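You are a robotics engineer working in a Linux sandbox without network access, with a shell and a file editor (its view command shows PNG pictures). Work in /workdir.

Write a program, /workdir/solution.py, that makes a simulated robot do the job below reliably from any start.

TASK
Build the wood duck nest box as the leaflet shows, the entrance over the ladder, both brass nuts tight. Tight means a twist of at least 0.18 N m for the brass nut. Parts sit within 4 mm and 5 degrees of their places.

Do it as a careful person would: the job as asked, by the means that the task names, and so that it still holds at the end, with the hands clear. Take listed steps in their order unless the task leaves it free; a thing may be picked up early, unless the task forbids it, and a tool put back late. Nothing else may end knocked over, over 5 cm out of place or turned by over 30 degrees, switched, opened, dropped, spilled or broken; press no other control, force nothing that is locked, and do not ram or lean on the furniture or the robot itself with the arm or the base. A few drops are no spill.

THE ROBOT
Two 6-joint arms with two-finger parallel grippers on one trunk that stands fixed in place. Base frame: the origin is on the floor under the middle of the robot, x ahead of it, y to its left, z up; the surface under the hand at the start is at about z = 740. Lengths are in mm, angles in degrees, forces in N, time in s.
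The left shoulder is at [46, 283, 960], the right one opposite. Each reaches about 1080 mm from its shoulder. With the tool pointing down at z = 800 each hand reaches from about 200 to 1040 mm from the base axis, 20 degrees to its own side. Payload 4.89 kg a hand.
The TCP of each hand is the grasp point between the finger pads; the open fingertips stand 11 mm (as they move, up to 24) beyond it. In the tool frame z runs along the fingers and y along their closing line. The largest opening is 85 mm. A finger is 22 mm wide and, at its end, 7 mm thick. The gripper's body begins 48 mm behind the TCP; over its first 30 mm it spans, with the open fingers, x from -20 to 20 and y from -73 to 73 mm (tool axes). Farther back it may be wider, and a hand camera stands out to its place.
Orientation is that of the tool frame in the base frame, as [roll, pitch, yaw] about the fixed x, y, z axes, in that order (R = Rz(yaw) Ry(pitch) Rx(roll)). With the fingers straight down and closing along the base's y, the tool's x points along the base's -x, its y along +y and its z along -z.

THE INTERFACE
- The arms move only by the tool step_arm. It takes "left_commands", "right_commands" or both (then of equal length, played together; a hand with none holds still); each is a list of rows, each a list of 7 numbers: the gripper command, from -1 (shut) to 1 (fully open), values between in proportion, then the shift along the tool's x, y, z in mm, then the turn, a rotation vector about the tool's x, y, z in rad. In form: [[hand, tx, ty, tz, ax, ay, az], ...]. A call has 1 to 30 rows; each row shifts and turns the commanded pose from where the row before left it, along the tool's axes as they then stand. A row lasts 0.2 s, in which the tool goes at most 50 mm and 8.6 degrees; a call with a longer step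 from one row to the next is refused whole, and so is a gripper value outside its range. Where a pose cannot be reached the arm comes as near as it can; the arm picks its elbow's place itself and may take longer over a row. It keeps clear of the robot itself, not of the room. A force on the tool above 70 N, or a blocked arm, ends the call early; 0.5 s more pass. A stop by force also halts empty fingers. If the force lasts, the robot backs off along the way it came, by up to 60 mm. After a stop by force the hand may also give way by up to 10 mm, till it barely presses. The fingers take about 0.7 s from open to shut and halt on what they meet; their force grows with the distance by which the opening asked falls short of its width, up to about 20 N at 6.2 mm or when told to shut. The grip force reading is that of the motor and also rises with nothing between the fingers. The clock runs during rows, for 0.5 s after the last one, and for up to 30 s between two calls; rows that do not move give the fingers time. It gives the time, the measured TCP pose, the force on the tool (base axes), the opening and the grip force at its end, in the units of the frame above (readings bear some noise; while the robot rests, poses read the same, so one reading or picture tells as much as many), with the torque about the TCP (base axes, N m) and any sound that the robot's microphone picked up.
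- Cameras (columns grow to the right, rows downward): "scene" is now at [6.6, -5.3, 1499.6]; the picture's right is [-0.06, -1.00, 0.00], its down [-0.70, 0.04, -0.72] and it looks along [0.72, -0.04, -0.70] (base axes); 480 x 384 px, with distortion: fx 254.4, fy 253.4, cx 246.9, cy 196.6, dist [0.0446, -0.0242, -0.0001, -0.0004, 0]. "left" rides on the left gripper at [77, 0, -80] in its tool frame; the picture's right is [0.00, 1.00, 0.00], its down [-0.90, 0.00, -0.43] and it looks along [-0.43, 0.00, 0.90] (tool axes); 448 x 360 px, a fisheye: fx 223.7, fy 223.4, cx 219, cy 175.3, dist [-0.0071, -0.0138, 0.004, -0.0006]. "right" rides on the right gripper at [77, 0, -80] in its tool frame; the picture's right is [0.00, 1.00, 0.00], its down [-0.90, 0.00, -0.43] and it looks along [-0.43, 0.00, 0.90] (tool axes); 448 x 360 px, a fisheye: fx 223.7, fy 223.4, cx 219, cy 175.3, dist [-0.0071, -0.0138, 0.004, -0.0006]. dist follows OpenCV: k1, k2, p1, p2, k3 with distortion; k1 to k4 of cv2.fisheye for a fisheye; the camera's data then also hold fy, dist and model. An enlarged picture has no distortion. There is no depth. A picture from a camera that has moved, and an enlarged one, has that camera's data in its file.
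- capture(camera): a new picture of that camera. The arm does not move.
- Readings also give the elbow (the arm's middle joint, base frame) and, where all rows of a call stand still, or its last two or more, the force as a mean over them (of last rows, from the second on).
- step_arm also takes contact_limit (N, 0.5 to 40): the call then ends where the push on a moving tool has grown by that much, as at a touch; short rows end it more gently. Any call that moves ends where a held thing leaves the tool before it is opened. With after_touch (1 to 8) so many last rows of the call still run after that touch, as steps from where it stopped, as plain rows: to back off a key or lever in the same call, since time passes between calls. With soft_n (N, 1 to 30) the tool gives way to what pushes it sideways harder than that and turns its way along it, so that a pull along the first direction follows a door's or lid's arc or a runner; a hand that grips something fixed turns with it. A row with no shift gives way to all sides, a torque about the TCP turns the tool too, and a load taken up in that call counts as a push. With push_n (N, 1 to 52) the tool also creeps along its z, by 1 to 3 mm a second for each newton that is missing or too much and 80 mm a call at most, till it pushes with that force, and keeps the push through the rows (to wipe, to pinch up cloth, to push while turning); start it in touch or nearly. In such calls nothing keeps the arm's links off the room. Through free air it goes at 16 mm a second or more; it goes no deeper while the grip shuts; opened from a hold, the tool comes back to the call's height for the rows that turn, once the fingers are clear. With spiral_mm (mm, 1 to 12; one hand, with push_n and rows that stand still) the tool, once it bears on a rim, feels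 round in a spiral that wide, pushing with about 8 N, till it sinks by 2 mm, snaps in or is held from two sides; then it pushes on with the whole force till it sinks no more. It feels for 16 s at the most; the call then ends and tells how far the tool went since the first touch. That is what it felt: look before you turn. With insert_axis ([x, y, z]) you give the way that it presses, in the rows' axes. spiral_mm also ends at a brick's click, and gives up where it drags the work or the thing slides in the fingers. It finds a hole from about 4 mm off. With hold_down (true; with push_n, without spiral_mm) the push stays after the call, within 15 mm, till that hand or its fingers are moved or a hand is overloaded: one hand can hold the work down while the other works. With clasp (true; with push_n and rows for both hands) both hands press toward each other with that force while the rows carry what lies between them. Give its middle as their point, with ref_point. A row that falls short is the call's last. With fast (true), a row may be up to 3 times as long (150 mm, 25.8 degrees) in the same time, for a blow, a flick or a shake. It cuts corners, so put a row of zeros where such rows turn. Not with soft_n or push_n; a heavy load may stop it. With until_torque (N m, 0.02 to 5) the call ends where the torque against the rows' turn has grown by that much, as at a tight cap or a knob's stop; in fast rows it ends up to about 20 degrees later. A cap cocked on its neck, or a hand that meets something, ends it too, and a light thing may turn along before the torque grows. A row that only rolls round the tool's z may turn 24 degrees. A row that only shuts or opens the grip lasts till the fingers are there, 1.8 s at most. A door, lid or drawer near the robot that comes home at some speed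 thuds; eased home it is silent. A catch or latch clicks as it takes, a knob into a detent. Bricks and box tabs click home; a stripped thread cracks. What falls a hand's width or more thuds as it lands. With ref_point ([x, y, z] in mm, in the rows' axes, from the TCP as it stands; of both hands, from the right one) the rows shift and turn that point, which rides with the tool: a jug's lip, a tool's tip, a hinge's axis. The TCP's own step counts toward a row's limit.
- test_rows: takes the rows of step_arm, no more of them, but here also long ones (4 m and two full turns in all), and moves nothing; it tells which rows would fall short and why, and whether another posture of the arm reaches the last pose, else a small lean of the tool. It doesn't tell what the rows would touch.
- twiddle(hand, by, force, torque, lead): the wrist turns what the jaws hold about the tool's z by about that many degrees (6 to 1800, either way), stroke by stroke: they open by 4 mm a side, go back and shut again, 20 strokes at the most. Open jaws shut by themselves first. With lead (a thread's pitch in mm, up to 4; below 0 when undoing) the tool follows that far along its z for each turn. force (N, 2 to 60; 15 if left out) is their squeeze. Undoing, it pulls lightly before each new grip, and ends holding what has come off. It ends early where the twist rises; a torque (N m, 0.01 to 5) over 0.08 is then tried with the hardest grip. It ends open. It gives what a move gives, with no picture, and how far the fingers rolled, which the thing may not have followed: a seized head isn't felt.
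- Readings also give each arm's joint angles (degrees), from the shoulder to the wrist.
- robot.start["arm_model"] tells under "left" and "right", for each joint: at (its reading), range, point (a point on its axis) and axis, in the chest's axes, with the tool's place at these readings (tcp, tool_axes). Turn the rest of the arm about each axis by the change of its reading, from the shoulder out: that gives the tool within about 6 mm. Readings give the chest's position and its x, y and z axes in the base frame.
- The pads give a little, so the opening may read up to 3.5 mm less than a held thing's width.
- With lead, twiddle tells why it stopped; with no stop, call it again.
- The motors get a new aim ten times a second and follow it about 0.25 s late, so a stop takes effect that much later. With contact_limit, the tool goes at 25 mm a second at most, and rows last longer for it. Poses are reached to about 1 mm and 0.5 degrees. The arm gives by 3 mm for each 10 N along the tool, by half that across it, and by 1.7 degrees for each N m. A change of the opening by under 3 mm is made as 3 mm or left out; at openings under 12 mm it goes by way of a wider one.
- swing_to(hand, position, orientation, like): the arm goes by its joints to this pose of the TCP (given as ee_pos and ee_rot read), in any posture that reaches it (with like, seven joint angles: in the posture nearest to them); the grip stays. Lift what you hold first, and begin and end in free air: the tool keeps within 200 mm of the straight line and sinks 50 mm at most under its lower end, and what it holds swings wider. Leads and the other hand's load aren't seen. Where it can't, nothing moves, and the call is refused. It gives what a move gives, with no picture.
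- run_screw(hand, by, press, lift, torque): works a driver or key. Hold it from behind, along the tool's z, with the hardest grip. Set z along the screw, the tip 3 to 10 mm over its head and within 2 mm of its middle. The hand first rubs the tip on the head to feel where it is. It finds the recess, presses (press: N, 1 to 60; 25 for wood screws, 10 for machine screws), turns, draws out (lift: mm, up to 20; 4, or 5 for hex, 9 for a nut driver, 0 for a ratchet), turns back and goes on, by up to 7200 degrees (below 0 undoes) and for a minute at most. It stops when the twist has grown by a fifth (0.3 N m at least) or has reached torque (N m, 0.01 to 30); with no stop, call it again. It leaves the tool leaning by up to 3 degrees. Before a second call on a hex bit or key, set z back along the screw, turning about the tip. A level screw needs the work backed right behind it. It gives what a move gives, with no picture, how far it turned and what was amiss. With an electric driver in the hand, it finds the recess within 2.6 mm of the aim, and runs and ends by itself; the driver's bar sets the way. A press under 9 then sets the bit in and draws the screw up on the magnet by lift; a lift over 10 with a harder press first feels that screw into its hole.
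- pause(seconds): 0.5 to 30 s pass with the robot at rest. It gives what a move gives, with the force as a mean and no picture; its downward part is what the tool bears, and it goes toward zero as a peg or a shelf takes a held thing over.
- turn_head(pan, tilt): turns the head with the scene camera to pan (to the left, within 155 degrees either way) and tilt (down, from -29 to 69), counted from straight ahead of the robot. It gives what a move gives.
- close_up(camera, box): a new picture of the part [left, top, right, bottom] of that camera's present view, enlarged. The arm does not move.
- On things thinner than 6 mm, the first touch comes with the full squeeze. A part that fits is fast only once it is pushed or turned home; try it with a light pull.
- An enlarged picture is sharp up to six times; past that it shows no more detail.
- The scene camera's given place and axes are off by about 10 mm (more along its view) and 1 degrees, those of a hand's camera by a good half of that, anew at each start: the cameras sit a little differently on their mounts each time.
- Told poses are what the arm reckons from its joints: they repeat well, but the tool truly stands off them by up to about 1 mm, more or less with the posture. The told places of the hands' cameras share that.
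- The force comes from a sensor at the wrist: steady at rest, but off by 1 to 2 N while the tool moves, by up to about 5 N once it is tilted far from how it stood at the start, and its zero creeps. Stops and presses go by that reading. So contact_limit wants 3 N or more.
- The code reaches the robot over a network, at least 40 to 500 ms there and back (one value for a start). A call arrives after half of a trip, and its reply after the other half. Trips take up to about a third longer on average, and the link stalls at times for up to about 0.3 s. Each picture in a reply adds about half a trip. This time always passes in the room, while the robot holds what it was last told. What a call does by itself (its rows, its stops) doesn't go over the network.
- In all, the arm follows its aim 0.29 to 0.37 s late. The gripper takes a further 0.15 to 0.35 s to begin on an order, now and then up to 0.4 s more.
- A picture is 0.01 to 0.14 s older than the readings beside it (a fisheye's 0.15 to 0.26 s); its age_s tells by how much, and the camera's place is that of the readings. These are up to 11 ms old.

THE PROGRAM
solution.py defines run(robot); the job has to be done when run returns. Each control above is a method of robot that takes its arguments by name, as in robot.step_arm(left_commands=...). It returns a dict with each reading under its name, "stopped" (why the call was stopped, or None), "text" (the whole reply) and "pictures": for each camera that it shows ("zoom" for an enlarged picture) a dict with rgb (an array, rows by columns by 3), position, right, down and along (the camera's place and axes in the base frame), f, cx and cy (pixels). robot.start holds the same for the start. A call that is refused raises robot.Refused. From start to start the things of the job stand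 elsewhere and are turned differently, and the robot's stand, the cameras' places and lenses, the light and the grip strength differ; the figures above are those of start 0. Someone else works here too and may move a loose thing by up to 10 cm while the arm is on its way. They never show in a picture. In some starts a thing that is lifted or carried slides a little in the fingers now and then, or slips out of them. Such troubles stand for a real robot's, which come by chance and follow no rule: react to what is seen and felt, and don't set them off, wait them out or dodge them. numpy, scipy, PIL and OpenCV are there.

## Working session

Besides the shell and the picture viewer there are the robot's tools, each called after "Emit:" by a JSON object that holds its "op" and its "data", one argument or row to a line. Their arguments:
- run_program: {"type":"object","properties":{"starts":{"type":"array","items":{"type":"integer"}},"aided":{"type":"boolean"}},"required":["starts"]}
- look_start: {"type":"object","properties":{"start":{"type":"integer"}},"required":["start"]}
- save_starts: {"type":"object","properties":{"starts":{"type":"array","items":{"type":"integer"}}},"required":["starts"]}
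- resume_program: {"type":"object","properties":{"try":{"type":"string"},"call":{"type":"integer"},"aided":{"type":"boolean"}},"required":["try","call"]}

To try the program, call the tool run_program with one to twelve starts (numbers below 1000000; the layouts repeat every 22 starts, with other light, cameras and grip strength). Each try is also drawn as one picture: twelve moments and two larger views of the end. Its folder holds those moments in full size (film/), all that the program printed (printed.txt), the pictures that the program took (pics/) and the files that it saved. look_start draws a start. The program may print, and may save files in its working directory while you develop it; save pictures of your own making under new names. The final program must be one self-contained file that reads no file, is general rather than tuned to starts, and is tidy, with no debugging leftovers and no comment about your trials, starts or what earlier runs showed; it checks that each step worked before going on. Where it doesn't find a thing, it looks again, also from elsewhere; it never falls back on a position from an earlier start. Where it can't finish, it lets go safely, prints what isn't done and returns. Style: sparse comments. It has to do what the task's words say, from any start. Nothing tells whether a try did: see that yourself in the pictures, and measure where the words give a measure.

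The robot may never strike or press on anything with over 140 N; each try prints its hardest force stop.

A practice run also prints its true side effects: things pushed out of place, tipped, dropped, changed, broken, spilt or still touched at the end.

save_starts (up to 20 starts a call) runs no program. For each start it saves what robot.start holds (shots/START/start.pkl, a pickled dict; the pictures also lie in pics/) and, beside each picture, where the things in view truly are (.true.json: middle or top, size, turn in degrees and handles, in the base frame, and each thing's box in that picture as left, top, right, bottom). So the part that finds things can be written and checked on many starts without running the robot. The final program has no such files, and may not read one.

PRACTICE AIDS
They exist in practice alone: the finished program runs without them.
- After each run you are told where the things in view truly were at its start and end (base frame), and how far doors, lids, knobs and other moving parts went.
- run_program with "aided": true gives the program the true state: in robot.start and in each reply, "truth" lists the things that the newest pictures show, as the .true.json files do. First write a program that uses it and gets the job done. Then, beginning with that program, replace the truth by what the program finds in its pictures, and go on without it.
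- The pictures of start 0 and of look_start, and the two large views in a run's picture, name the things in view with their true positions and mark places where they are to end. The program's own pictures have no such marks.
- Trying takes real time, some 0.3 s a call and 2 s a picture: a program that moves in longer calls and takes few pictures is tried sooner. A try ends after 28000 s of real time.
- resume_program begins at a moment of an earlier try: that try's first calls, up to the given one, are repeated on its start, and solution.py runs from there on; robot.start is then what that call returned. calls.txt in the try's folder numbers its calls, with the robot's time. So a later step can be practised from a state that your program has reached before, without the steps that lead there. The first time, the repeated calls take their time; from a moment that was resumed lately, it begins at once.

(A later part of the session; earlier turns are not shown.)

```bash
cd /workdir; cut -c1-130 runs/031_start170/calls.txt | sed -n 230,420p; ls runs/031_start170/pics | grep png | tr '\n' ' '
```

```text
230 578.7 s step_arm
231 581.1 s step_arm
232 582.5 s step_arm
233 587.6 s step_arm
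234 587.8 s close_up
235 589.6 s step_arm
236 592.2 s step_arm
237 601.0 s step_arm
238 603.2 s step_arm
239 603.4 s close_up
240 605.3 s step_arm
241 608.6 s step_arm
242 626.0 s step_arm
243 628.3 s step_arm
244 630.1 s step_arm
245 630.3 s close_up
246 636.1 s step_arm
247 636.3 s close_up
248 640.8 s step_arm
249 641.0 s close_up
250 643.9 s step_arm
251 644.1 s close_up
252 656.2 s step_arm
253 659.8 s step_arm
254 660.0 s close_up
255 661.5 s step_arm
256 663.9 s step_arm
257 665.7 s step_arm
258 668.5 s step_arm
259 668.7 s close_up
260 671.9 s step_arm
261 674.5 s step_arm
262 692.1 s step_arm
263 694.1 s step_arm
264 694.3 s close_up
265 696.1 s step_arm
266 698.7 s step_arm
267 706.9 s step_arm
268 709.0 s step_arm
269 709.2 s close_up
270 712.4 s step_arm
271 715.0 s step_arm
272 719.7 s step_arm
273 721.1 s step_arm
274 722.9 s step_arm
275 723.1 s close_up
276 727.7 s step_arm
277 727.9 s close_up
278 729.5 s step_arm
279 731.9 s step_arm
280 733.3 s step_arm
281 738.5 s step_arm
282 738.7 s close_up
283 742.1 s step_arm
284 743.7 s step_arm
285 757.8 s step_arm
286 759.9 s step_arm
287 760.1 s close_up
288 763.4 s step_arm
289 766.2 s step_arm
290 780.4 s step_arm
291 782.1 s step_arm
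292 783.9 s step_arm
293 784.1 s close_up
294 788.0 s step_arm
295 788.2 s close_up
296 789.7 s step_arm
297 792.1 s step_arm
298 793.7 s step_arm
299 797.8 s step_arm
300 798.0 s close_up
301 801.1 s step_arm
302 803.8 s step_arm
303 821.4 s step_arm
304 823.4 s step_arm
305 823.6 s close_up
306 826.8 s step_arm
307 828.6 s step_arm
308 832.8 s step_arm
309 834.9 s step_arm
310 835.0 s close_up
311 838.2 s step_arm
312 840.4 s step_arm
313 857.8 s step_arm
314 859.8 s step_arm
315 860.0 s close_up
316 863.2 s step_arm
317 865.6 s step_arm
318 883.0 s step_arm
319 885.1 s step_arm
320 885.5 s close_up
321 890.3 s step_arm
322 890.5 s close_up
323 892.3 s step_arm
324 894.1 s step_arm
325 895.5 s step_arm
326 897.3 s step_arm
327 897.5 s close_up
328 898.9 s step_arm
329 899.1 s close_up
330 900.6 s step_arm
331 903.0 s step_arm
332 904.7 s step_arm
333 910.0 s step_arm
334 910.2 s close_up
335 913.8 s step_arm
336 916.1 s step_arm
337 929.9 s step_arm
338 931.9 s step_arm
339 932.1 s close_up
340 935.4 s step_arm
341 937.8 s step_arm
342 955.2 s step_arm
343 957.4 s step_arm
344 957.5 s close_up
345 960.8 s step_arm
346 962.3 s step_arm
347 979.8 s step_arm
348 981.6 s step_arm
349 981.7 s close_up
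350 985.1 s step_arm
351 986.5 s step_arm
352 1004.0 s step_arm
353 1006.0 s step_arm
354 1006.2 s close_up
355 1010.9 s step_arm
356 1011.0 s close_up
357 1013.0 s step_arm
358 1014.9 s step_arm
359 1016.3 s step_arm
360 1018.1 s step_arm
361 1018.3 s close_up
362 1019.9 s step_arm
363 1020.1 s close_up
364 1021.7 s step_arm
365 1024.1 s step_arm
366 1025.7 s step_arm
367 1031.0 s step_arm
368 1031.2 s close_up
369 1034.5 s step_arm
370 1035.9 s step_arm
371 1053.5 s step_arm
372 1055.4 s step_arm
373 1055.6 s close_up
374 1058.9 s step_arm
375 1060.2 s step_arm
376 1077.7 s step_arm
377 1079.5 s step_arm
378 1079.7 s close_up
379 1082.9 s step_arm
380 1084.3 s step_arm
381 1101.7 s step_arm
382 1103.5 s step_arm
383 1103.7 s close_up
384 1106.9 s step_arm
385 1108.4 s step_arm
386 1125.8 s step_arm
387 1127.9 s step_arm
388 1128.1 s close_up
389 1132.7 s step_arm
390 1132.9 s close_up
391 1134.6 s step_arm
392 1136.5 s step_arm
393 1137.9 s step_arm
394 1139.7 s step_arm
395 1139.9 s close_up
396 1141.5 s step_arm
397 1141.8 s close_up
398 1143.3 s step_arm
399 1145.7 s step_arm
400 1147.2 s step_arm
401 1152.5 s step_arm
402 1152.6 s close_up
403 1155.9 s step_arm
404 1157.2 s step_arm
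405 1164.5 s step_arm
406 1166.3 s step_arm
407 1166.5 s close_up
408 1170.0 s step_arm
409 1171.3 s step_arm
410 1188.1 s step_arm
411 1189.9 s step_arm
412 1190.2 s close_up
413 1193.7 s step_arm
414 1194.9 s step_arm
415 1212.3 s step_arm
416 1214.2 s step_arm
417 1214.4 s close_up
418 1217.7 s step_arm
419 1219.0 s step_arm
420 1236.4 s step_arm
000_left.png 000_right.png 000_scene.png 004_scene.png 007_zoom.png 009_zoom.png 012_zoom.png 016_zoom.png 018_zoom.png 021_zoom.png 023_zoom.png 024_zoom.png 025_zoom.png 028_zoom.png 031_zoom.png 040_zoom.png 042_zoom.png 045_zoom.png 048_zoom.png 050_zoom.png 053_zoom.png 056_zoom.png 067_zoom.png 070_zoom.png 081_zoom.png 084_zoom.png 090_zoom.png 095_zoom.png 098_zoom.png 107_zoom.png 109_zoom.png 112_zoom.png 117_zoom.png 123_zoom.png 127_zoom.png 132_zoom.png 138_zoom.png 140_zoom.png 146_zoom.png 151_zoom.png 155_zoom.png 160_zoom.png 166_zoom.png 174_zoom.png 176_zoom.png 178_zoom.png 180_zoom.png 183_zoom.png 190_zoom.png 192_zoom.png 195_zoom.png 197_zoom.png 202_zoom.png 208_zoom.png 214_zoom.png 220_zoom.png 226_zoom.png 228_zoom.png 234_zoom.png 236_zoom.png 241_zoom.png 247_zoom.png 252_zoom.png 255_zoom.png 261_zoom.png 267_zoom.png 269_zoom.png 274_zoom.png 280_zoom.png 287_zoom.png 289_zoom.png 291_zoom.png 293_zoom.png 297_zoom.png 302_zoom.png 307_zoom.png 313_zoom.png 319_zoom.png 321_zoom.png 327_zoom.png 332_zoom.png 339_zoom.png 341_zoom.png 346_zoom.png 352_zoom.png 357_zoom.png 362_zoom.png 368_zoom.png 370_zoom.png 375_zoom.png 377_zoom.png 382_zoom.png 388_zoom.png 393_zoom.png 399_zoom.png 404_zoom.png 406_zoom.png 411_zoom.png 413_zoom.png 418_zoom.png 424_zoom.png 429_zoom.png 435_zoom.png 440_zoom.png 442_zoom.png 447_zoom.png 449_zoom.png 454_zoom.png 460_zoom.png 465_zoom.png 470_zoom.png 476_zoom.png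 480_zoom.png 482_zoom.png 484_zoom.png 486_zoom.png 489_zoom.png 492_zoom.png 494_zoom.png 496_zoom.png 498_zoom.png 502_zoom.png 504_zoom.png 506_zoom.png 509_zoom.png 511_zoom.png 513_zoom.png 515_zoom.png 517_zoom.png 519_zoom.png 521_zoom.png 524_zoom.png 526_zoom.png 529_zoom.png 531_zoom.png 533_zoom.png 535_zoom.png 537_zoom.png 539_zoom.png 542_zoom.png 546_zoom.png 548_zoom.png 550_zoom.png 552_zoom.png 554_zoom.png 
```

```bash
cd /workdir/dev; python sheet.py 031_start170 226 345 5; cat sheet.py
```

```text
27
import sys, glob, os
from PIL import Image, ImageDraw
run, lo, hi = sys.argv[1], int(sys.argv[2]), int(sys.argv[3])
cols = int(sys.argv[4]) if len(sys.argv) > 4 else 5
fs = [f for f in sorted(glob.glob(f'/workdir/runs/{run}/pics/*.png')) if lo <= int(os.path.basename(f)[:3]) <= hi]
w = 1500 // cols; h = w * 4 // 5
im = Image.new('RGB', (cols * w, h * ((len(fs) + cols - 1) // cols)))
for i, f in enumerate(fs):
    p = Image.open(f).convert('RGB'); p.thumbnail((w, h))
    im.paste(p, (i % cols * w, i // cols * h))
    ImageDraw.Draw(im).text((i % cols * w + 3, i // cols * h + 3), os.path.basename(f), fill='yellow')
im.save('/workdir/dev/v/sheet.png'); print(len(fs))
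```

View /workdir/dev/v/sheet.png

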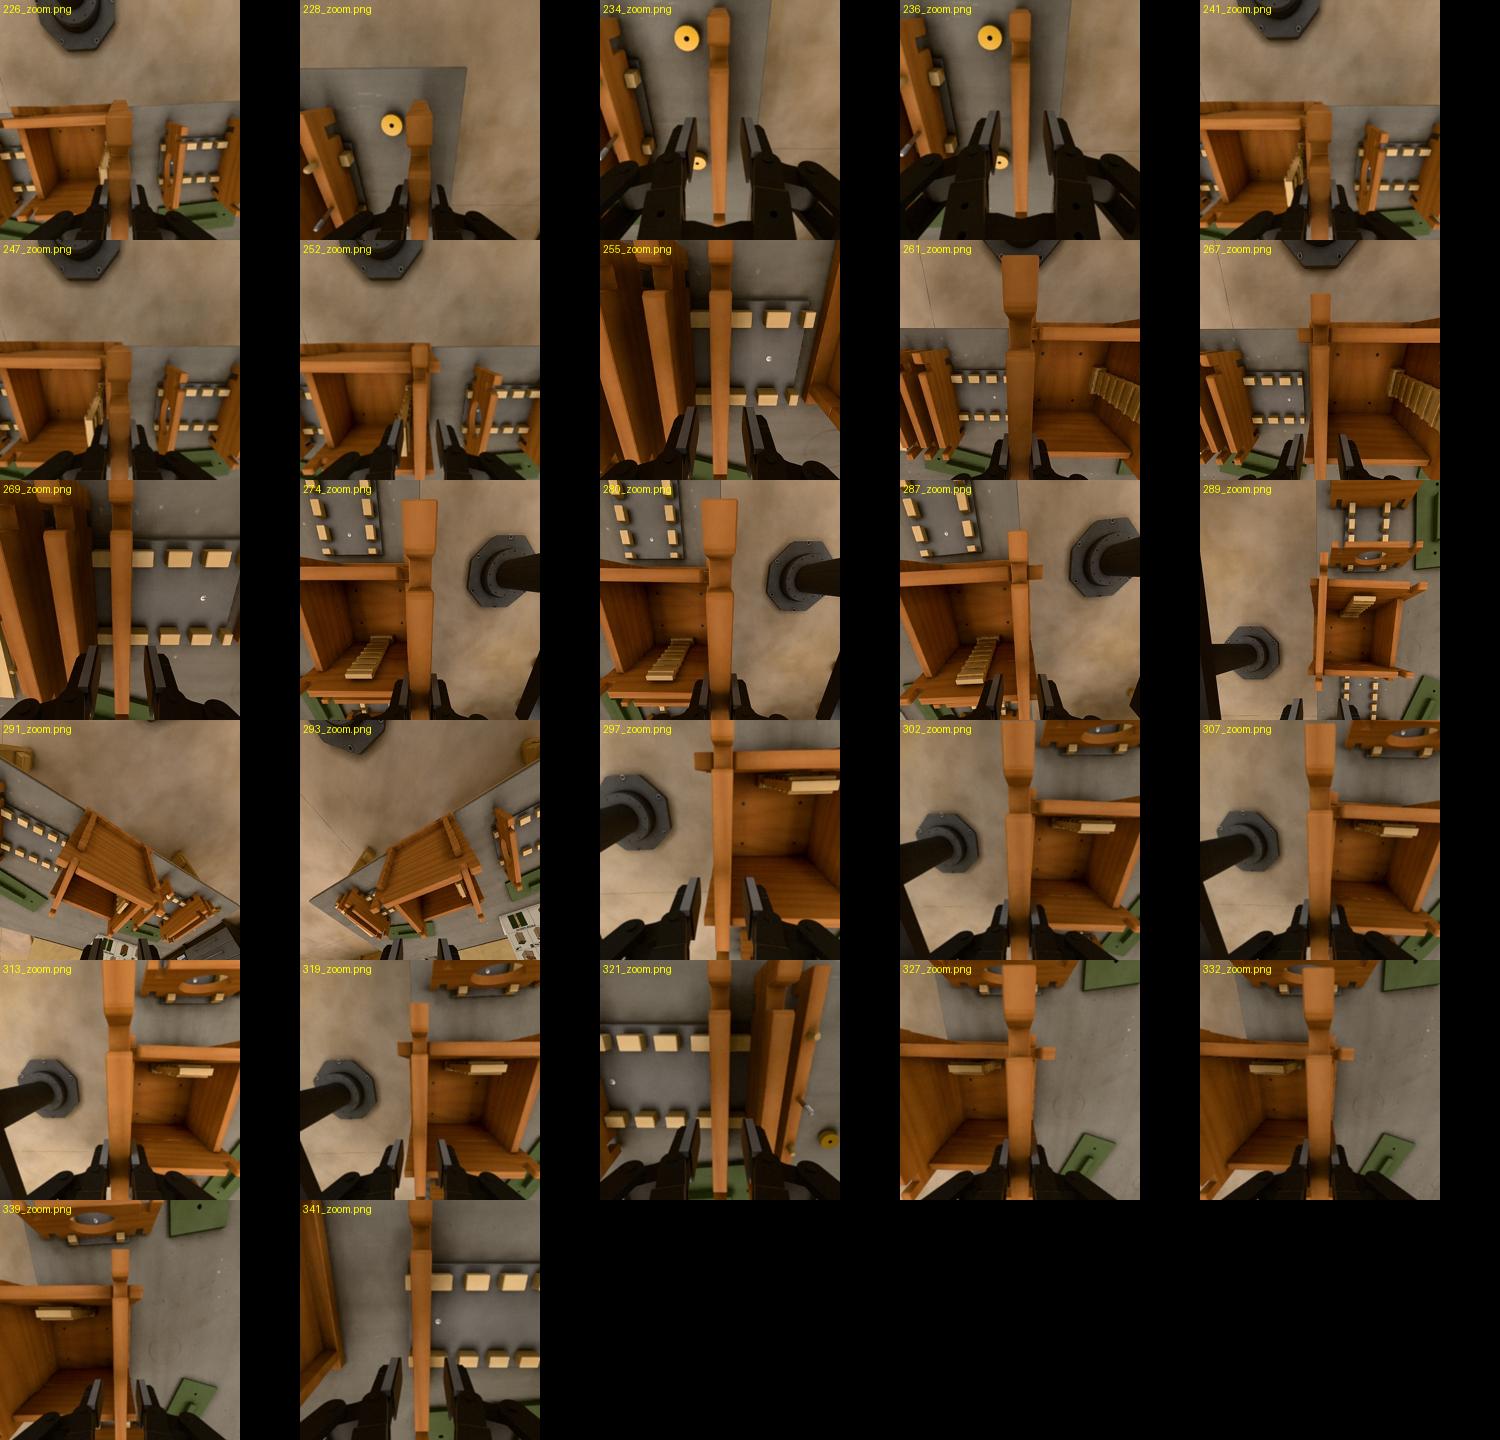

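```bash
cd /workdir/dev; python sheet.py 031_start170 280 319 3; cp v/sheet.png v/s1.png; python sheet.py 031_start170 138 228 6; cp v/sheet.png v/s2.png; python sheet.py 031_start170 339 420 6;  cp v/sheet.png v/s3.png
```

```text
10
22
19
```

View /workdir/dev/v/s1.png

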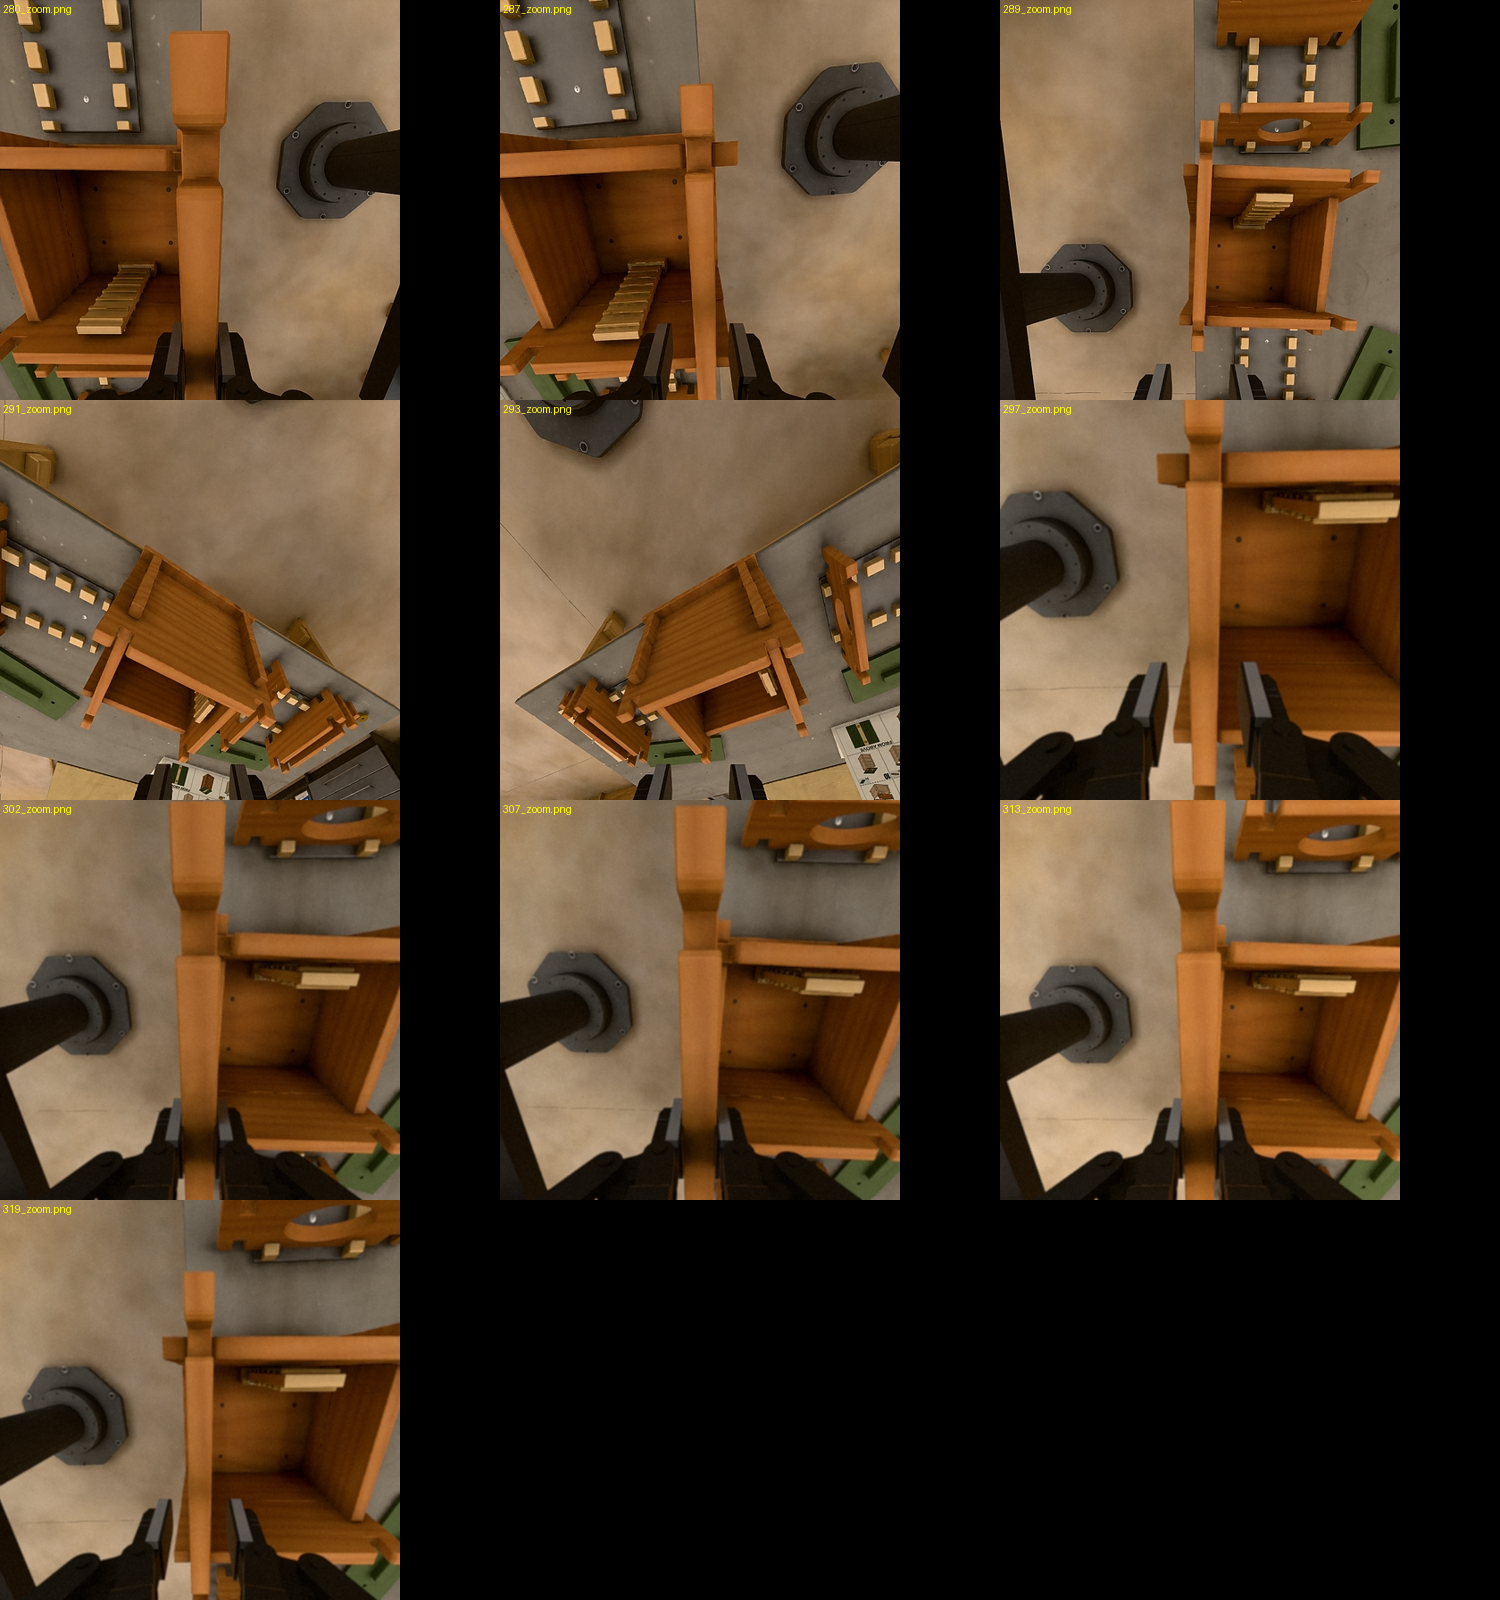

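View /workdir/dev/v/s2.png

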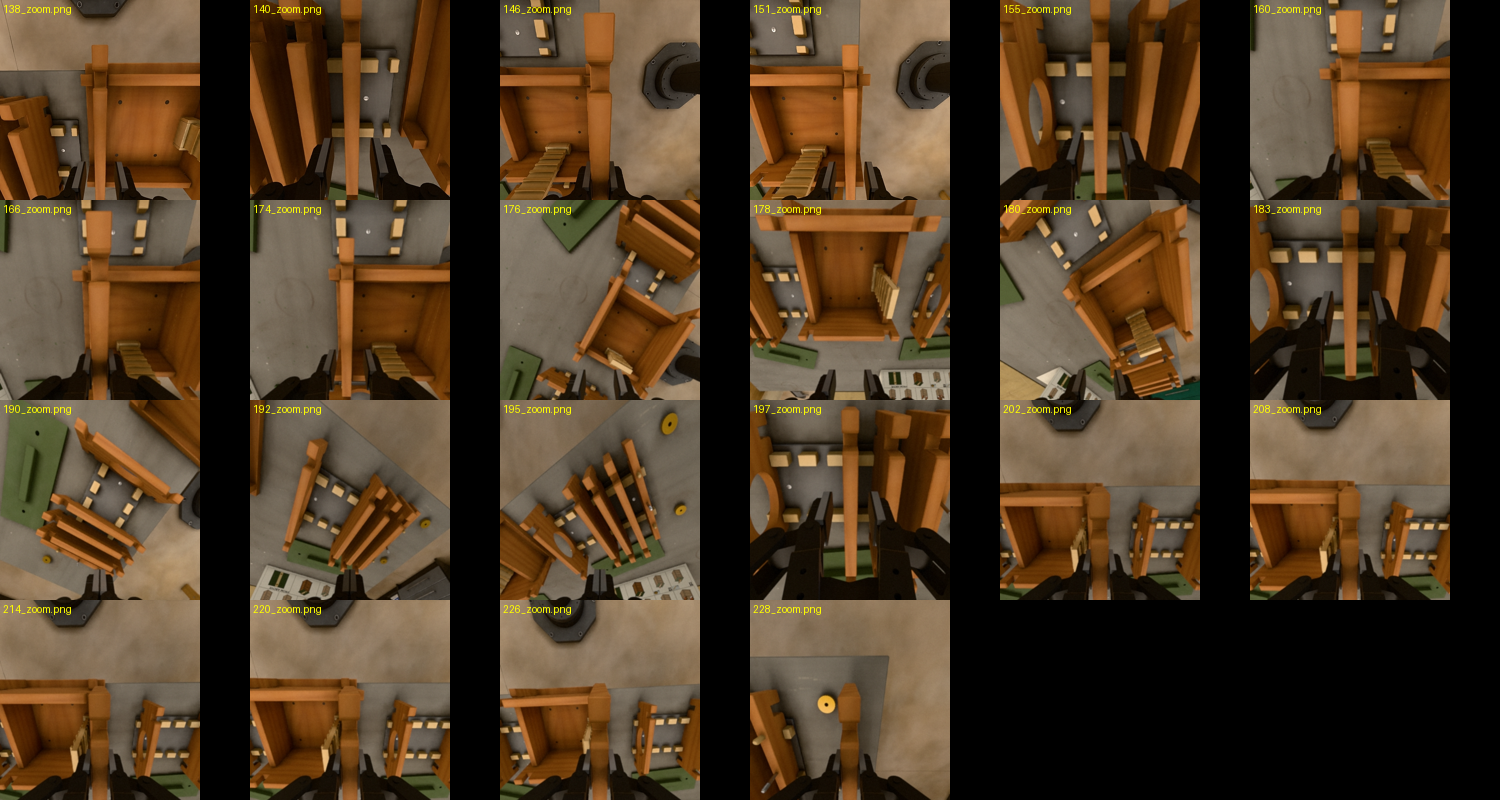

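View /workdir/dev/v/s3.png

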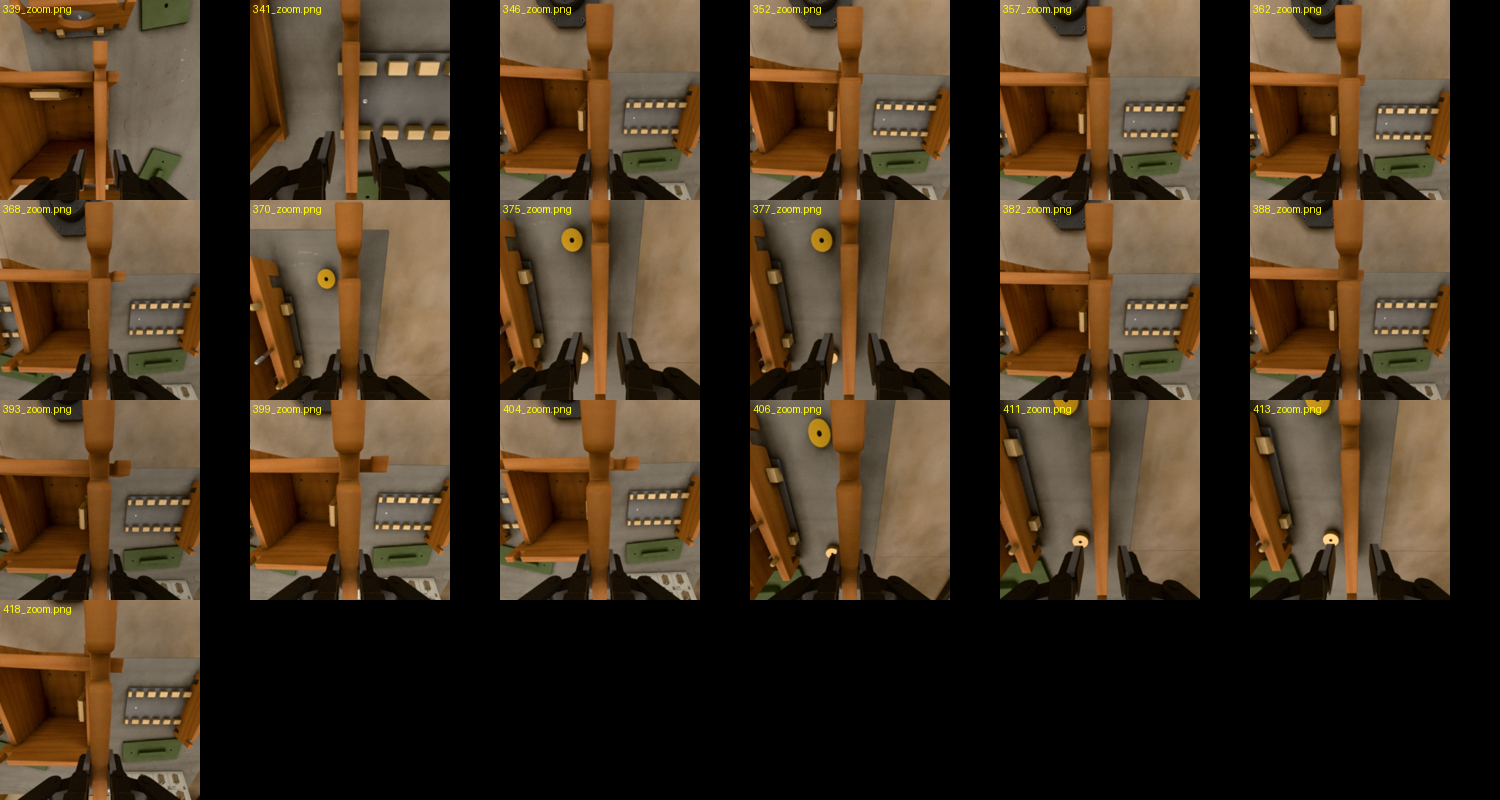

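```bash
cd /workdir/dev; python - <<'E'
from PIL import Image
import glob
fs=['289','291','293']
im=Image.new('RGB',(1800,900))
for i,f in enumerate(fs[:2]):
    p=Image.open(f'/workdir/runs/031_start170/pics/{f}_zoom.png').convert('RGB'); print(p.size)
    im.paste(p.resize((900,900)),(i*900,0))
im.save('v/s4.png')
E
ls /workdir/runs/031_start170/film; ls /workdir/runs/031_start170/pics | grep -v png | head
```

```text
(448, 448)
(448, 448)
00_0s.png
01_36s.png
02_90s.png
03_162s.png
04_239s.png
05_339s.png
06_479s.png
07_660s.png
08_883s.png
09_1102s.png
10_1312s.png
11_1488s.png
000_left.json
000_right.json
000_scene.json
004_scene.json
007_zoom.json
009_zoom.json
012_zoom.json
016_zoom.json
018_zoom.json
021_zoom.json
```

View /workdir/dev/v/s4.png

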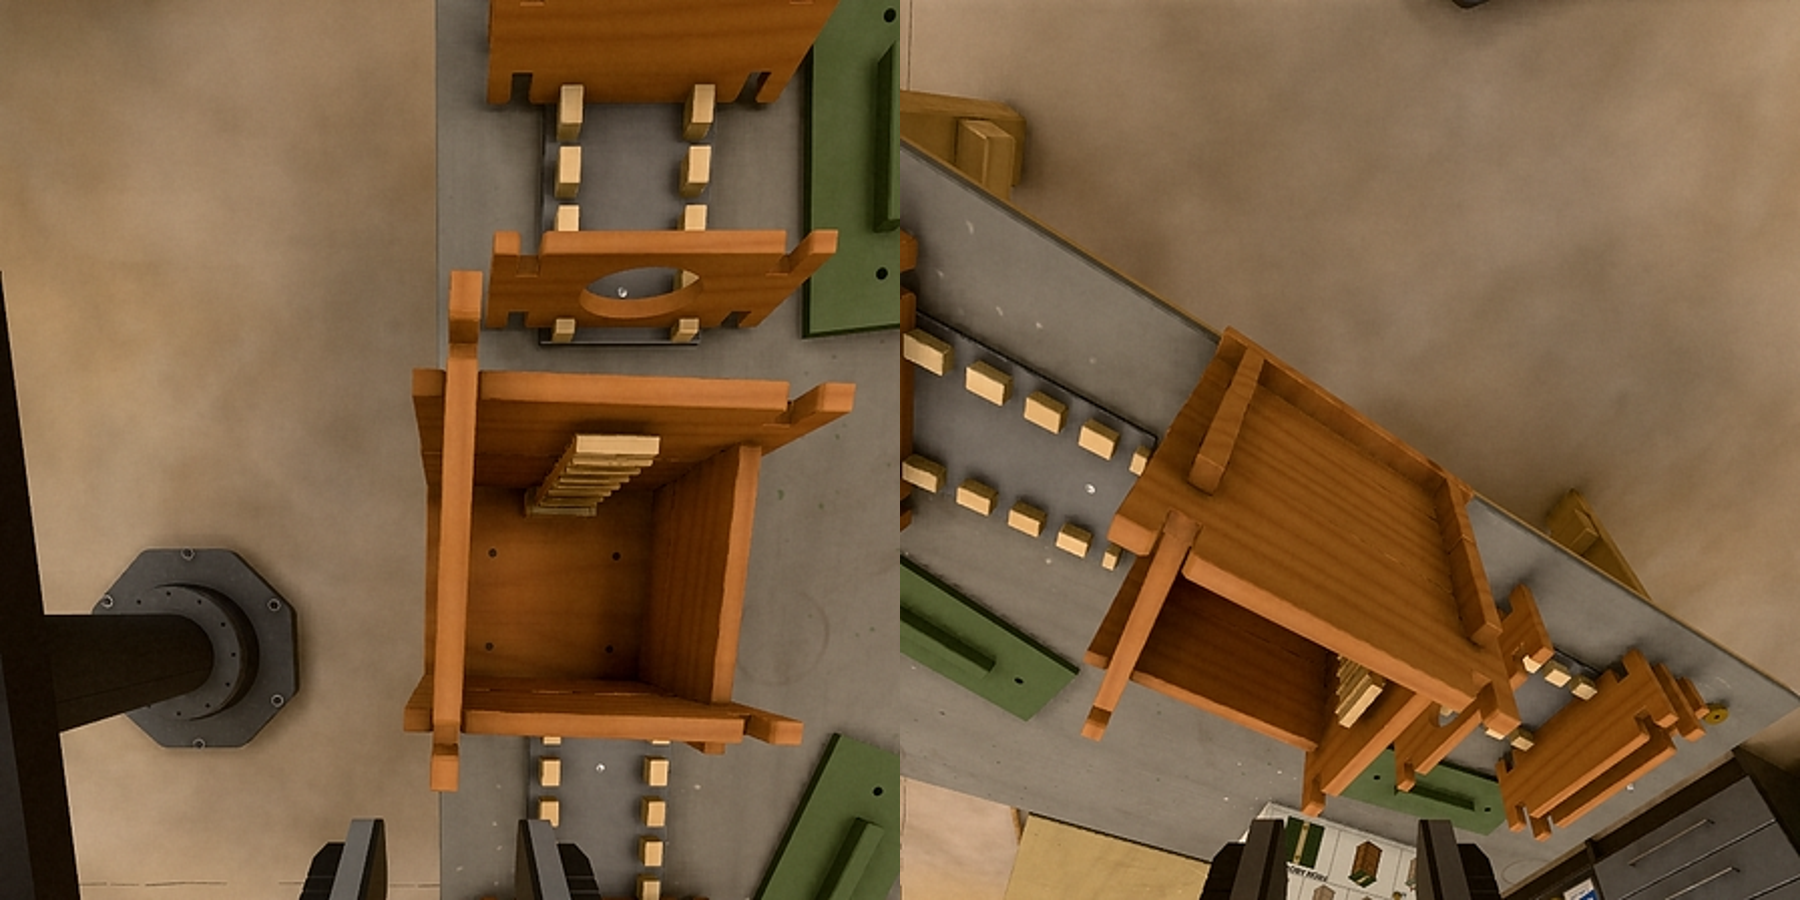

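```bash
cd /workdir; cat dev/mk.py; cat dev/build.sh; cat dev/y2.py; cat src/c_vision.py
```

```text
"""mk.py LAST [run step] [-q] [NAME=value ...] : development solution.py; prints the call to resume at"""
import sys, glob, base64, os
quick='-q' in sys.argv; argv=[a for a in sys.argv if a!='-q' and '=' not in a]; sets=[a for a in sys.argv if '=' in a]
last=int(argv[1]); cp=''
if len(argv)>2:
    b=open(f'/workdir/runs/{argv[2]}/check{argv[3]}.bin','rb').read(); cp=base64.b64encode(b).decode()
    print([l.strip() for l in open(f'/workdir/runs/{argv[2]}/printed.txt') if f'== {argv[3]} ' in l])
s=''.join(open(f).read() for f in sorted(glob.glob('/workdir/src/[a-y]_*.py'))+['/workdir/dev/rec.py','/workdir/dev/dbg.py'])
s+=f'LAST={last}\nQUICK={quick}\nCHECKPOINT={cp!r}\nDROPS=0\nSEED=0\nDROP_STEPS=range(99)\nDROP_NAME=""\n'+'\n'.join(sets)+'\n'+open('/workdir/dev/hook.py').read()
compile(s,'solution.py','exec'); open('/workdir/solution.py','w').write(s)
#!/bin/bash
cd /workdir; python - <<'PY'
import re,glob
s=''.join(open(f).read() for f in sorted(glob.glob('src/[a-y]_*.py')))
s=re.sub(r'\n+(# -{20,})',r'\n\n\n\1',s)
compile(s,'solution.py','exec'); open('solution.py','w').write(s); print(s.count('\n'),'lines')
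PY
DEBUG=True
from fitlog import *
run=sys.argv[1]; ns=[int(a) for a in sys.argv[2:]]
ims=[]
for n,views,loose,others,reach in fits(run):
    if n in ns:
        r=fit(views,loose,others,reach); print(n,{b.name:r[b] for b in r})
        im=overlay(views[0],[b for b in loose if isinstance(b,Body)],others,1); ims.append(cv2.resize(im,(448,448)))
ims+=[ims[0]*0]*(-len(ims)%3)
cv2.imwrite('v/a.png',np.vstack([np.hstack(ims[i:i+3]) for i in range(0,len(ims),3)]))

# ---------------------------------------------------------------- pictures and model fitting

FRAME = np.array([p for p in itertools.product(np.linspace(-1, 1, 5), repeat=3) if np.isin(p, (-1, 1)).sum() > 1])


def first_hit(origins, rays, bodies, slack=0.7):
    """At which multiple of its length each ray first meets one of the bodies."""
    out = np.full(len(rays), np.inf)
    for body in bodies:
        for pose, half in zip(body.pose @ body.shape.poses, body.shape.halves - slack):
            start, ray = (origins - pose[:3, 3]) @ pose[:3, :3], rays @ pose[:3, :3]
            ray = 1 / np.where(np.abs(ray) < 1e-6, 1e-6, ray)
            a, b = (-half - start) * ray, (half - start) * ray
            enter, leave = np.minimum(a, b).max(1), np.maximum(a, b).min(1)
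            out = np.where((enter < leave) & (leave > 0), np.minimum(enter, out), out)
    return out


def pick(image, uv, mode=cv2.INTER_LINEAR):
    """The image's values at a table of pixels; 0 outside it."""
    uv = uv.astype(np.float32)
    return cv2.remap(image, uv[..., 0], uv[..., 1], mode)


class Camera:
    """pose is the error of the camera's mount, grey the table's colour as it sees it."""

    def __init__(self, name):
        self.name, self.pose, self.grey = name, np.eye(4), None
        self.spread = [10, 10, 12, 1, 1, 1] if name == "scene" else [4, 4, 5, 0.5, 0.5, 0.5]


class View:
    def __init__(self, picture, camera, gap=85.0):
        self.camera, self.rgb = camera, picture["rgb"]
        self.model = picture.get("model", "pinhole")
        self.dist = picture.get("dist")
        self.focal = np.array([picture["f"], picture.get("fy", picture["f"])])
        self.centre = np.array([picture["cx"], picture["cy"]])
        axes = np.array([picture["right"], picture["down"], picture["along"]]).T
        self.told = frame(Rotation.from_matrix(axes).as_matrix(), picture["position"])
        self.tool = self.told @ inv(CAMERA)
        self.own = [] if camera.name == "scene" else [Body("gripper", fingers_shape(gap), self.tool)]

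    @property
    def pose(self):
        return self.told @ self.camera.pose

    def pixels(self, P):
        k = self.dist
        if self.model == "fisheye":
            r = np.maximum(np.hypot(P[..., 0], P[..., 1]), 1e-6)
            t = np.arctan2(r, P[..., 2])
            u = t * t
            scale = t * (1 + u * (k[0] + u * (k[1] + u * (k[2] + u * k[3])))) / r
            return self.centre + self.focal * P[..., :2] * np.where(t < 1.4, scale, 1e3)[..., None]
        xy = P[..., :2] / np.maximum(P[..., 2:], 1e-3)
        if self.model == "radial":
            u = np.minimum((xy ** 2).sum(-1, keepdims=True), 2.0)
            x, y = xy[..., :1], xy[..., 1:]
            xy = xy * (1 + u * (k[0] + u * (k[1] + u * k[4]))) + np.concatenate(
                [2 * k[2] * x * y + k[3] * (u + 2 * x * x), k[2] * (u + 2 * y * y) + 2 * k[3] * x * y], -1)
        return self.centre + self.focal * xy

    def project(self, P):
        return self.pixels(apply(inv(self.pose), P))

    def inside(self, uv, margin=3):
        h, w = self.rgb.shape[:2]
        ok = (uv >= margin).all(-1) & (uv[..., 0] < w - margin) & (uv[..., 1] < h - margin)
        if self.model == "fisheye":
            ok &= np.linalg.norm(uv - self.centre, axis=-1) < 216 - margin
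        return ok

    def hidden(self, P, bodies):
        """Which points have one of the bodies between them and the camera."""
        return first_hit(self.pose[:3, 3], P - self.pose[:3, 3], list(bodies) + self.own) < 1

    def covered(self, uv, bodies):
        """Which pixels lie on or right beside one of the bodies."""
        mask = np.zeros(self.rgb.shape[:2], np.uint8)
        for body in list(bodies) + self.own:
            for pose, half in zip(inv(self.pose) @ body.pose @ body.shape.poses, body.shape.halves):
                P = apply(pose, FRAME * half)
                P = P[P[:, 2] > np.maximum(5, 0.22 * np.hypot(P[:, 0], P[:, 1]))]
                if len(P) > 2:
                    cv2.fillConvexPoly(mask, cv2.convexHull(np.round(self.pixels(P)).astype(np.int32)), 1)
        return pick(cv2.dilate(mask, np.ones((3, 3))), uv, cv2.INTER_NEAREST) > 0

    def tones(self):
        return cv2.GaussianBlur(np.log(self.rgb.astype(np.float32) + 25), (0, 0), 0.7)

    def slopes(self):
        """For each pixel the tensor (xx, xy, yy) of its colour's slope, of size 1 at a clear edge."""
        gx, gy = (cv2.Sobel(self.tones, cv2.CV_32F, k, 1 - k, scale=0.25) for k in (1, 0))
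        tensor = np.stack([(gx * gx).sum(2), (gx * gy).sum(2), (gy * gy).sum(2)], -1)
        size = np.sqrt(tensor[..., 0] + tensor[..., 2]) + 1e-6
        return tensor * (np.clip((size - 0.04) / 0.25, 0, 1) / size ** 2)[..., None]

    def sample(self, uv):
        uv = uv.astype(np.float32)
        return cv2.remap(self.tones, uv[..., 0], uv[..., 1], cv2.INTER_LINEAR, borderMode=cv2.BORDER_REPLICATE)


def edge_points(view, body, others, spacing=6.0):
    """Points on the body's edges that the view should show, with the edges' directions (body axes)."""
    edges = body.shape.edges
    size = np.linalg.norm(edges[:, 1] - edges[:, 0], axis=1)
    fine = np.maximum(1, np.round(size / 1.2)).astype(int)
    which = np.repeat(np.arange(len(edges)), fine)
    part = (np.arange(len(which)) - np.repeat(np.cumsum(fine) - fine, fine) + 0.5) / fine[which]
    step = (edges[:, 1] - edges[:, 0])[which]
    P = edges[which, 0] + part[:, None] * step
    uv = view.project(apply(body.pose, P))
    run = np.linalg.norm(view.project(apply(body.pose, P + step / fine[which, None])) - uv, axis=1)
    run = np.where(view.inside(uv, 5), np.minimum(run, spacing), 0)
    clear = (np.minimum(part, 1 - part) * size[which] > 1.2) | (size[which] < 6.5)
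    keep = (np.diff(np.floor(np.cumsum(run) / spacing), prepend=0) > 0) & clear
    P, step = P[keep], step[keep]
    seen = ~view.hidden(apply(body.pose, P), [body] + [b for b in others if b is not body])
    return P[seen], unit(step[seen])


def edge_geometry(view, pose, P, D):
    """Pixels, image normals and the gradient of the offset along the normal (camera axes)."""
    M = inv(view.pose) @ pose
    Q = apply(M, P)
    uv = view.pixels(Q)
    J = np.stack([(view.pixels(Q + 0.1 * e) - uv) * 10 for e in np.eye(3)], -1)
    along = unit(np.einsum("nij,nj->ni", J, D @ M[:3, :3].T))
    normal = np.c_[-along[:, 1], along[:, 0]]
    return M, Q, uv, normal, np.einsum("ni,nij->nj", normal, J)


def edge_search(view, uv, normal, reach):
    """Offset (pixels) and strength of the likeliest colour step along each normal."""
    n = int(min(reach.max(), 45)) + 2
    s = np.arange(-n, n + 1.0)
    line = uv[:, None] + s[:, None] * normal[:, None]
    along = np.c_[normal[:, 1], -normal[:, 0]][:, None]
    tones = sum(view.sample(line + k * along) for k in (-2, 0, 2)) / 3
    slope = np.linalg.norm(tones[:, 2:] - tones[:, :-2], axis=2)
    left, mid, right = slope[:, :-2], slope[:, 1:-1], slope[:, 2:]
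    s = s[2:-2]
    worth = np.sqrt(np.minimum(mid, 0.5)) * np.exp(-(s / reach[:, None]) ** 2)
    worth *= (mid >= left) & (mid > right) & (np.abs(s) <= reach[:, None])
    rows, best = np.arange(len(uv)), worth.argmax(1)
    left, mid, right = left[rows, best], mid[rows, best], right[rows, best]
    offset = s[best] + np.clip(0.5 * (right - left) / np.maximum(2 * mid - left - right, 1e-6), -0.5, 0.5)
    return offset, np.where(worth[rows, best] > 0, mid, 0)


def fit(views, loose, others=(), reach=6.0):
    """Moves bodies (and camera mounts) till their edges lie on those in the views.

    loose maps each body or camera to its six prior spreads (mm, degrees; own axes).
    Returns for each body the share of its edge points that were found, and their number.
    """
    keys, first = list(loose), [k.pose for k in loose]
    spread = np.maximum(np.concatenate(list(loose.values())), 1e-4)
    bodies = [k for k in keys if isinstance(k, Body)]
    everything = bodies + [b for b in others if b not in bodies]
    moved = np.zeros(len(spread))
    reaches = [reach * 0.6 ** k for k in range(9) if reach * 0.6 ** k > 1.2] + [1.0, 1.0]
    for turn, span in enumerate(reaches):
        if turn in (0, len(reaches) - 2):
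            points = [(v, b, *edge_points(v, b, everything)) for v in views for b in bodies]
            points = [p for p in points if len(p[2])]
        matches = []
        for view, body, P, D in points:
            _, _, uv, normal, slope = edge_geometry(view, body.pose, P, D)
            window = np.maximum(span * np.linalg.norm(slope, axis=1), 2.5)
            offset, strength = edge_search(view, uv, normal, window)
            matches.append((uv + offset[:, None] * normal, np.clip((strength - 0.03) / 0.12, 0, 1), window))
        for softness in (0.5, 0.35, 0.25):
            H, b = np.diag(spread ** -2.0), -moved / spread ** 2
            found = {body: [0, 0] for body in bodies}
            for (view, body, P, D), (target, trust, window) in zip(points, matches):
                M, Q, uv, normal, slope = edge_geometry(view, body.pose, P, D)
                error = ((target - uv) * normal).sum(1)
                weight = trust / (1 + (error / (softness * window)) ** 2) ** 2 / (0.6 * window) ** 2
                own = slope @ M[:3, :3]
                J = np.zeros((len(P), len(spread)))
                k = 6 * keys.index(body)
                J[:, k:k + 6] = np.c_[own, np.radians(np.cross(P, own))]
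                if view.camera in loose:
                    k = 6 * keys.index(view.camera)
                    J[:, k:k + 6] = -np.c_[slope, np.radians(np.cross(Q, slope))]
                H += J.T @ (J * weight[:, None])
                b += J.T @ (weight * error)
                close = np.abs(error) < np.maximum(1.2, 0.6 * np.linalg.norm(slope, axis=1))
                found[body][0] += int((close & (trust > 0.25)).sum())
                found[body][1] += len(P)
            moved += np.linalg.solve(H, b)
            for k, key in enumerate(keys):
                key.pose = first[k] @ twist(moved[6 * k:6 * k + 6])
    return {body: (hits / max(count, 1), count) for body, (hits, count) in found.items()}


def steps(extent, step):
    n = int(extent / step + 0.5)
    return np.arange(-n, n + 1) * step


def across(normals):
    """Weights for a slope tensor that reward a slope along the normal and punish one across it."""
    x, y = normals[..., 0], normals[..., 1]
    return np.stack([1.3 * x * x - 0.3, 2.6 * x * y, 1.3 * y * y - 0.3], -1)


def sweep(view, body, others=(), **ranges):
    """Moves the body to the best of a grid of poses (x, y, z, roll, pitch, yaw; own axes)."""
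    P, D = edge_points(view, body, others)
    if len(P) < 8:
        return 0.0
    P, D = P[::len(P) // 300 + 1], D[::len(P) // 300 + 1]
    x, y, z, roll, pitch, yaw = (ranges.get(k, [0.0]) for k in ("x", "y", "z", "roll", "pitch", "yaw"))
    moves = np.array(list(itertools.product(x, y, z)), float)
    grain = max([np.diff(v)[0] for v in (x, y, z) if len(v) > 1], default=1.0)
    slope = edge_geometry(view, body.pose, P, D)[4]
    blur = max(0.8, 0.45 * grain * np.median(np.linalg.norm(slope, axis=1)))
    tensor = cv2.GaussianBlur(view.slopes, (0, 0), blur)
    best, start = -1.0, body.pose
    for turn in itertools.product(roll, pitch, yaw):
        turned = twist(np.r_[0, 0, 0, turn])
        form = across(edge_geometry(view, start @ turned, P, D)[3])
        for chunk in np.array_split(moves, len(moves) // 400 + 1):
            uv = view.project(apply(start, apply(turned, P) + chunk[:, None]))
            score = (pick(tensor, uv) * form).sum(2).mean(1)
            if score.max() > best:
                best, body.pose = score.max(), start @ shift(*chunk[score.argmax()]) @ turned
    return float(best)


def match(view, body):
    """The share of the body's edges that the view shows at best near its pose, and the pose where it does."""
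    best = 0.0, body.pose
    for extent, depth, turn in ((39, 7, 0), (84, 28, 0), (84, 35, 2)):
        trial = body.at(body.pose)
        sweep(view, trial, x=steps(extent, 3), y=steps(extent, 3), z=steps(depth, 7), yaw=steps(turn, 2))
        sweep(view, trial, x=steps(4.5, 1.5), y=steps(3, 1.5), z=steps(6, 3), yaw=steps(2.4, 0.8))
        share = fit([view], {trial: [5, 5, 5, 1, 1, 1]}, reach=3.5)[trial][0]
        best = max(best, (share, trial.pose), key=lambda option: option[0])
        if share > 0.85:
            break
    return best


def calibrate(views, body, spread):
    """Finds the body in the views of one camera, and from the differences the camera's mount; tells if it could."""
    camera, start = views[0].camera, body.pose
    matches = [(view, *match(view, body)) for view in views]
    seen = [(view, inv(view.pose) @ pose) for view, share, pose in matches if share > 0.78]
    if len(seen) < 2:
        return False
    prior = np.maximum(np.r_[spread, camera.spread], 1e-3)

    def misfit(v):
        errors = [untwist(inv(start @ twist(v[:6])) @ view.told @ twist(v[6:]) @ local) for view, local in seen]
        return np.r_[(np.array(errors) / [1, 1, 1, 0.4, 0.4, 0.2]).ravel(), v / prior]

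    v = least_squares(misfit, np.zeros(12), x_scale=prior).x
    body.pose, camera.pose = start @ twist(v[:6]), twist(v[6:])
    return fit([view for view, _ in seen], {body: spread, camera: camera.spread}, reach=2.5)[body][0] > 0.72
```

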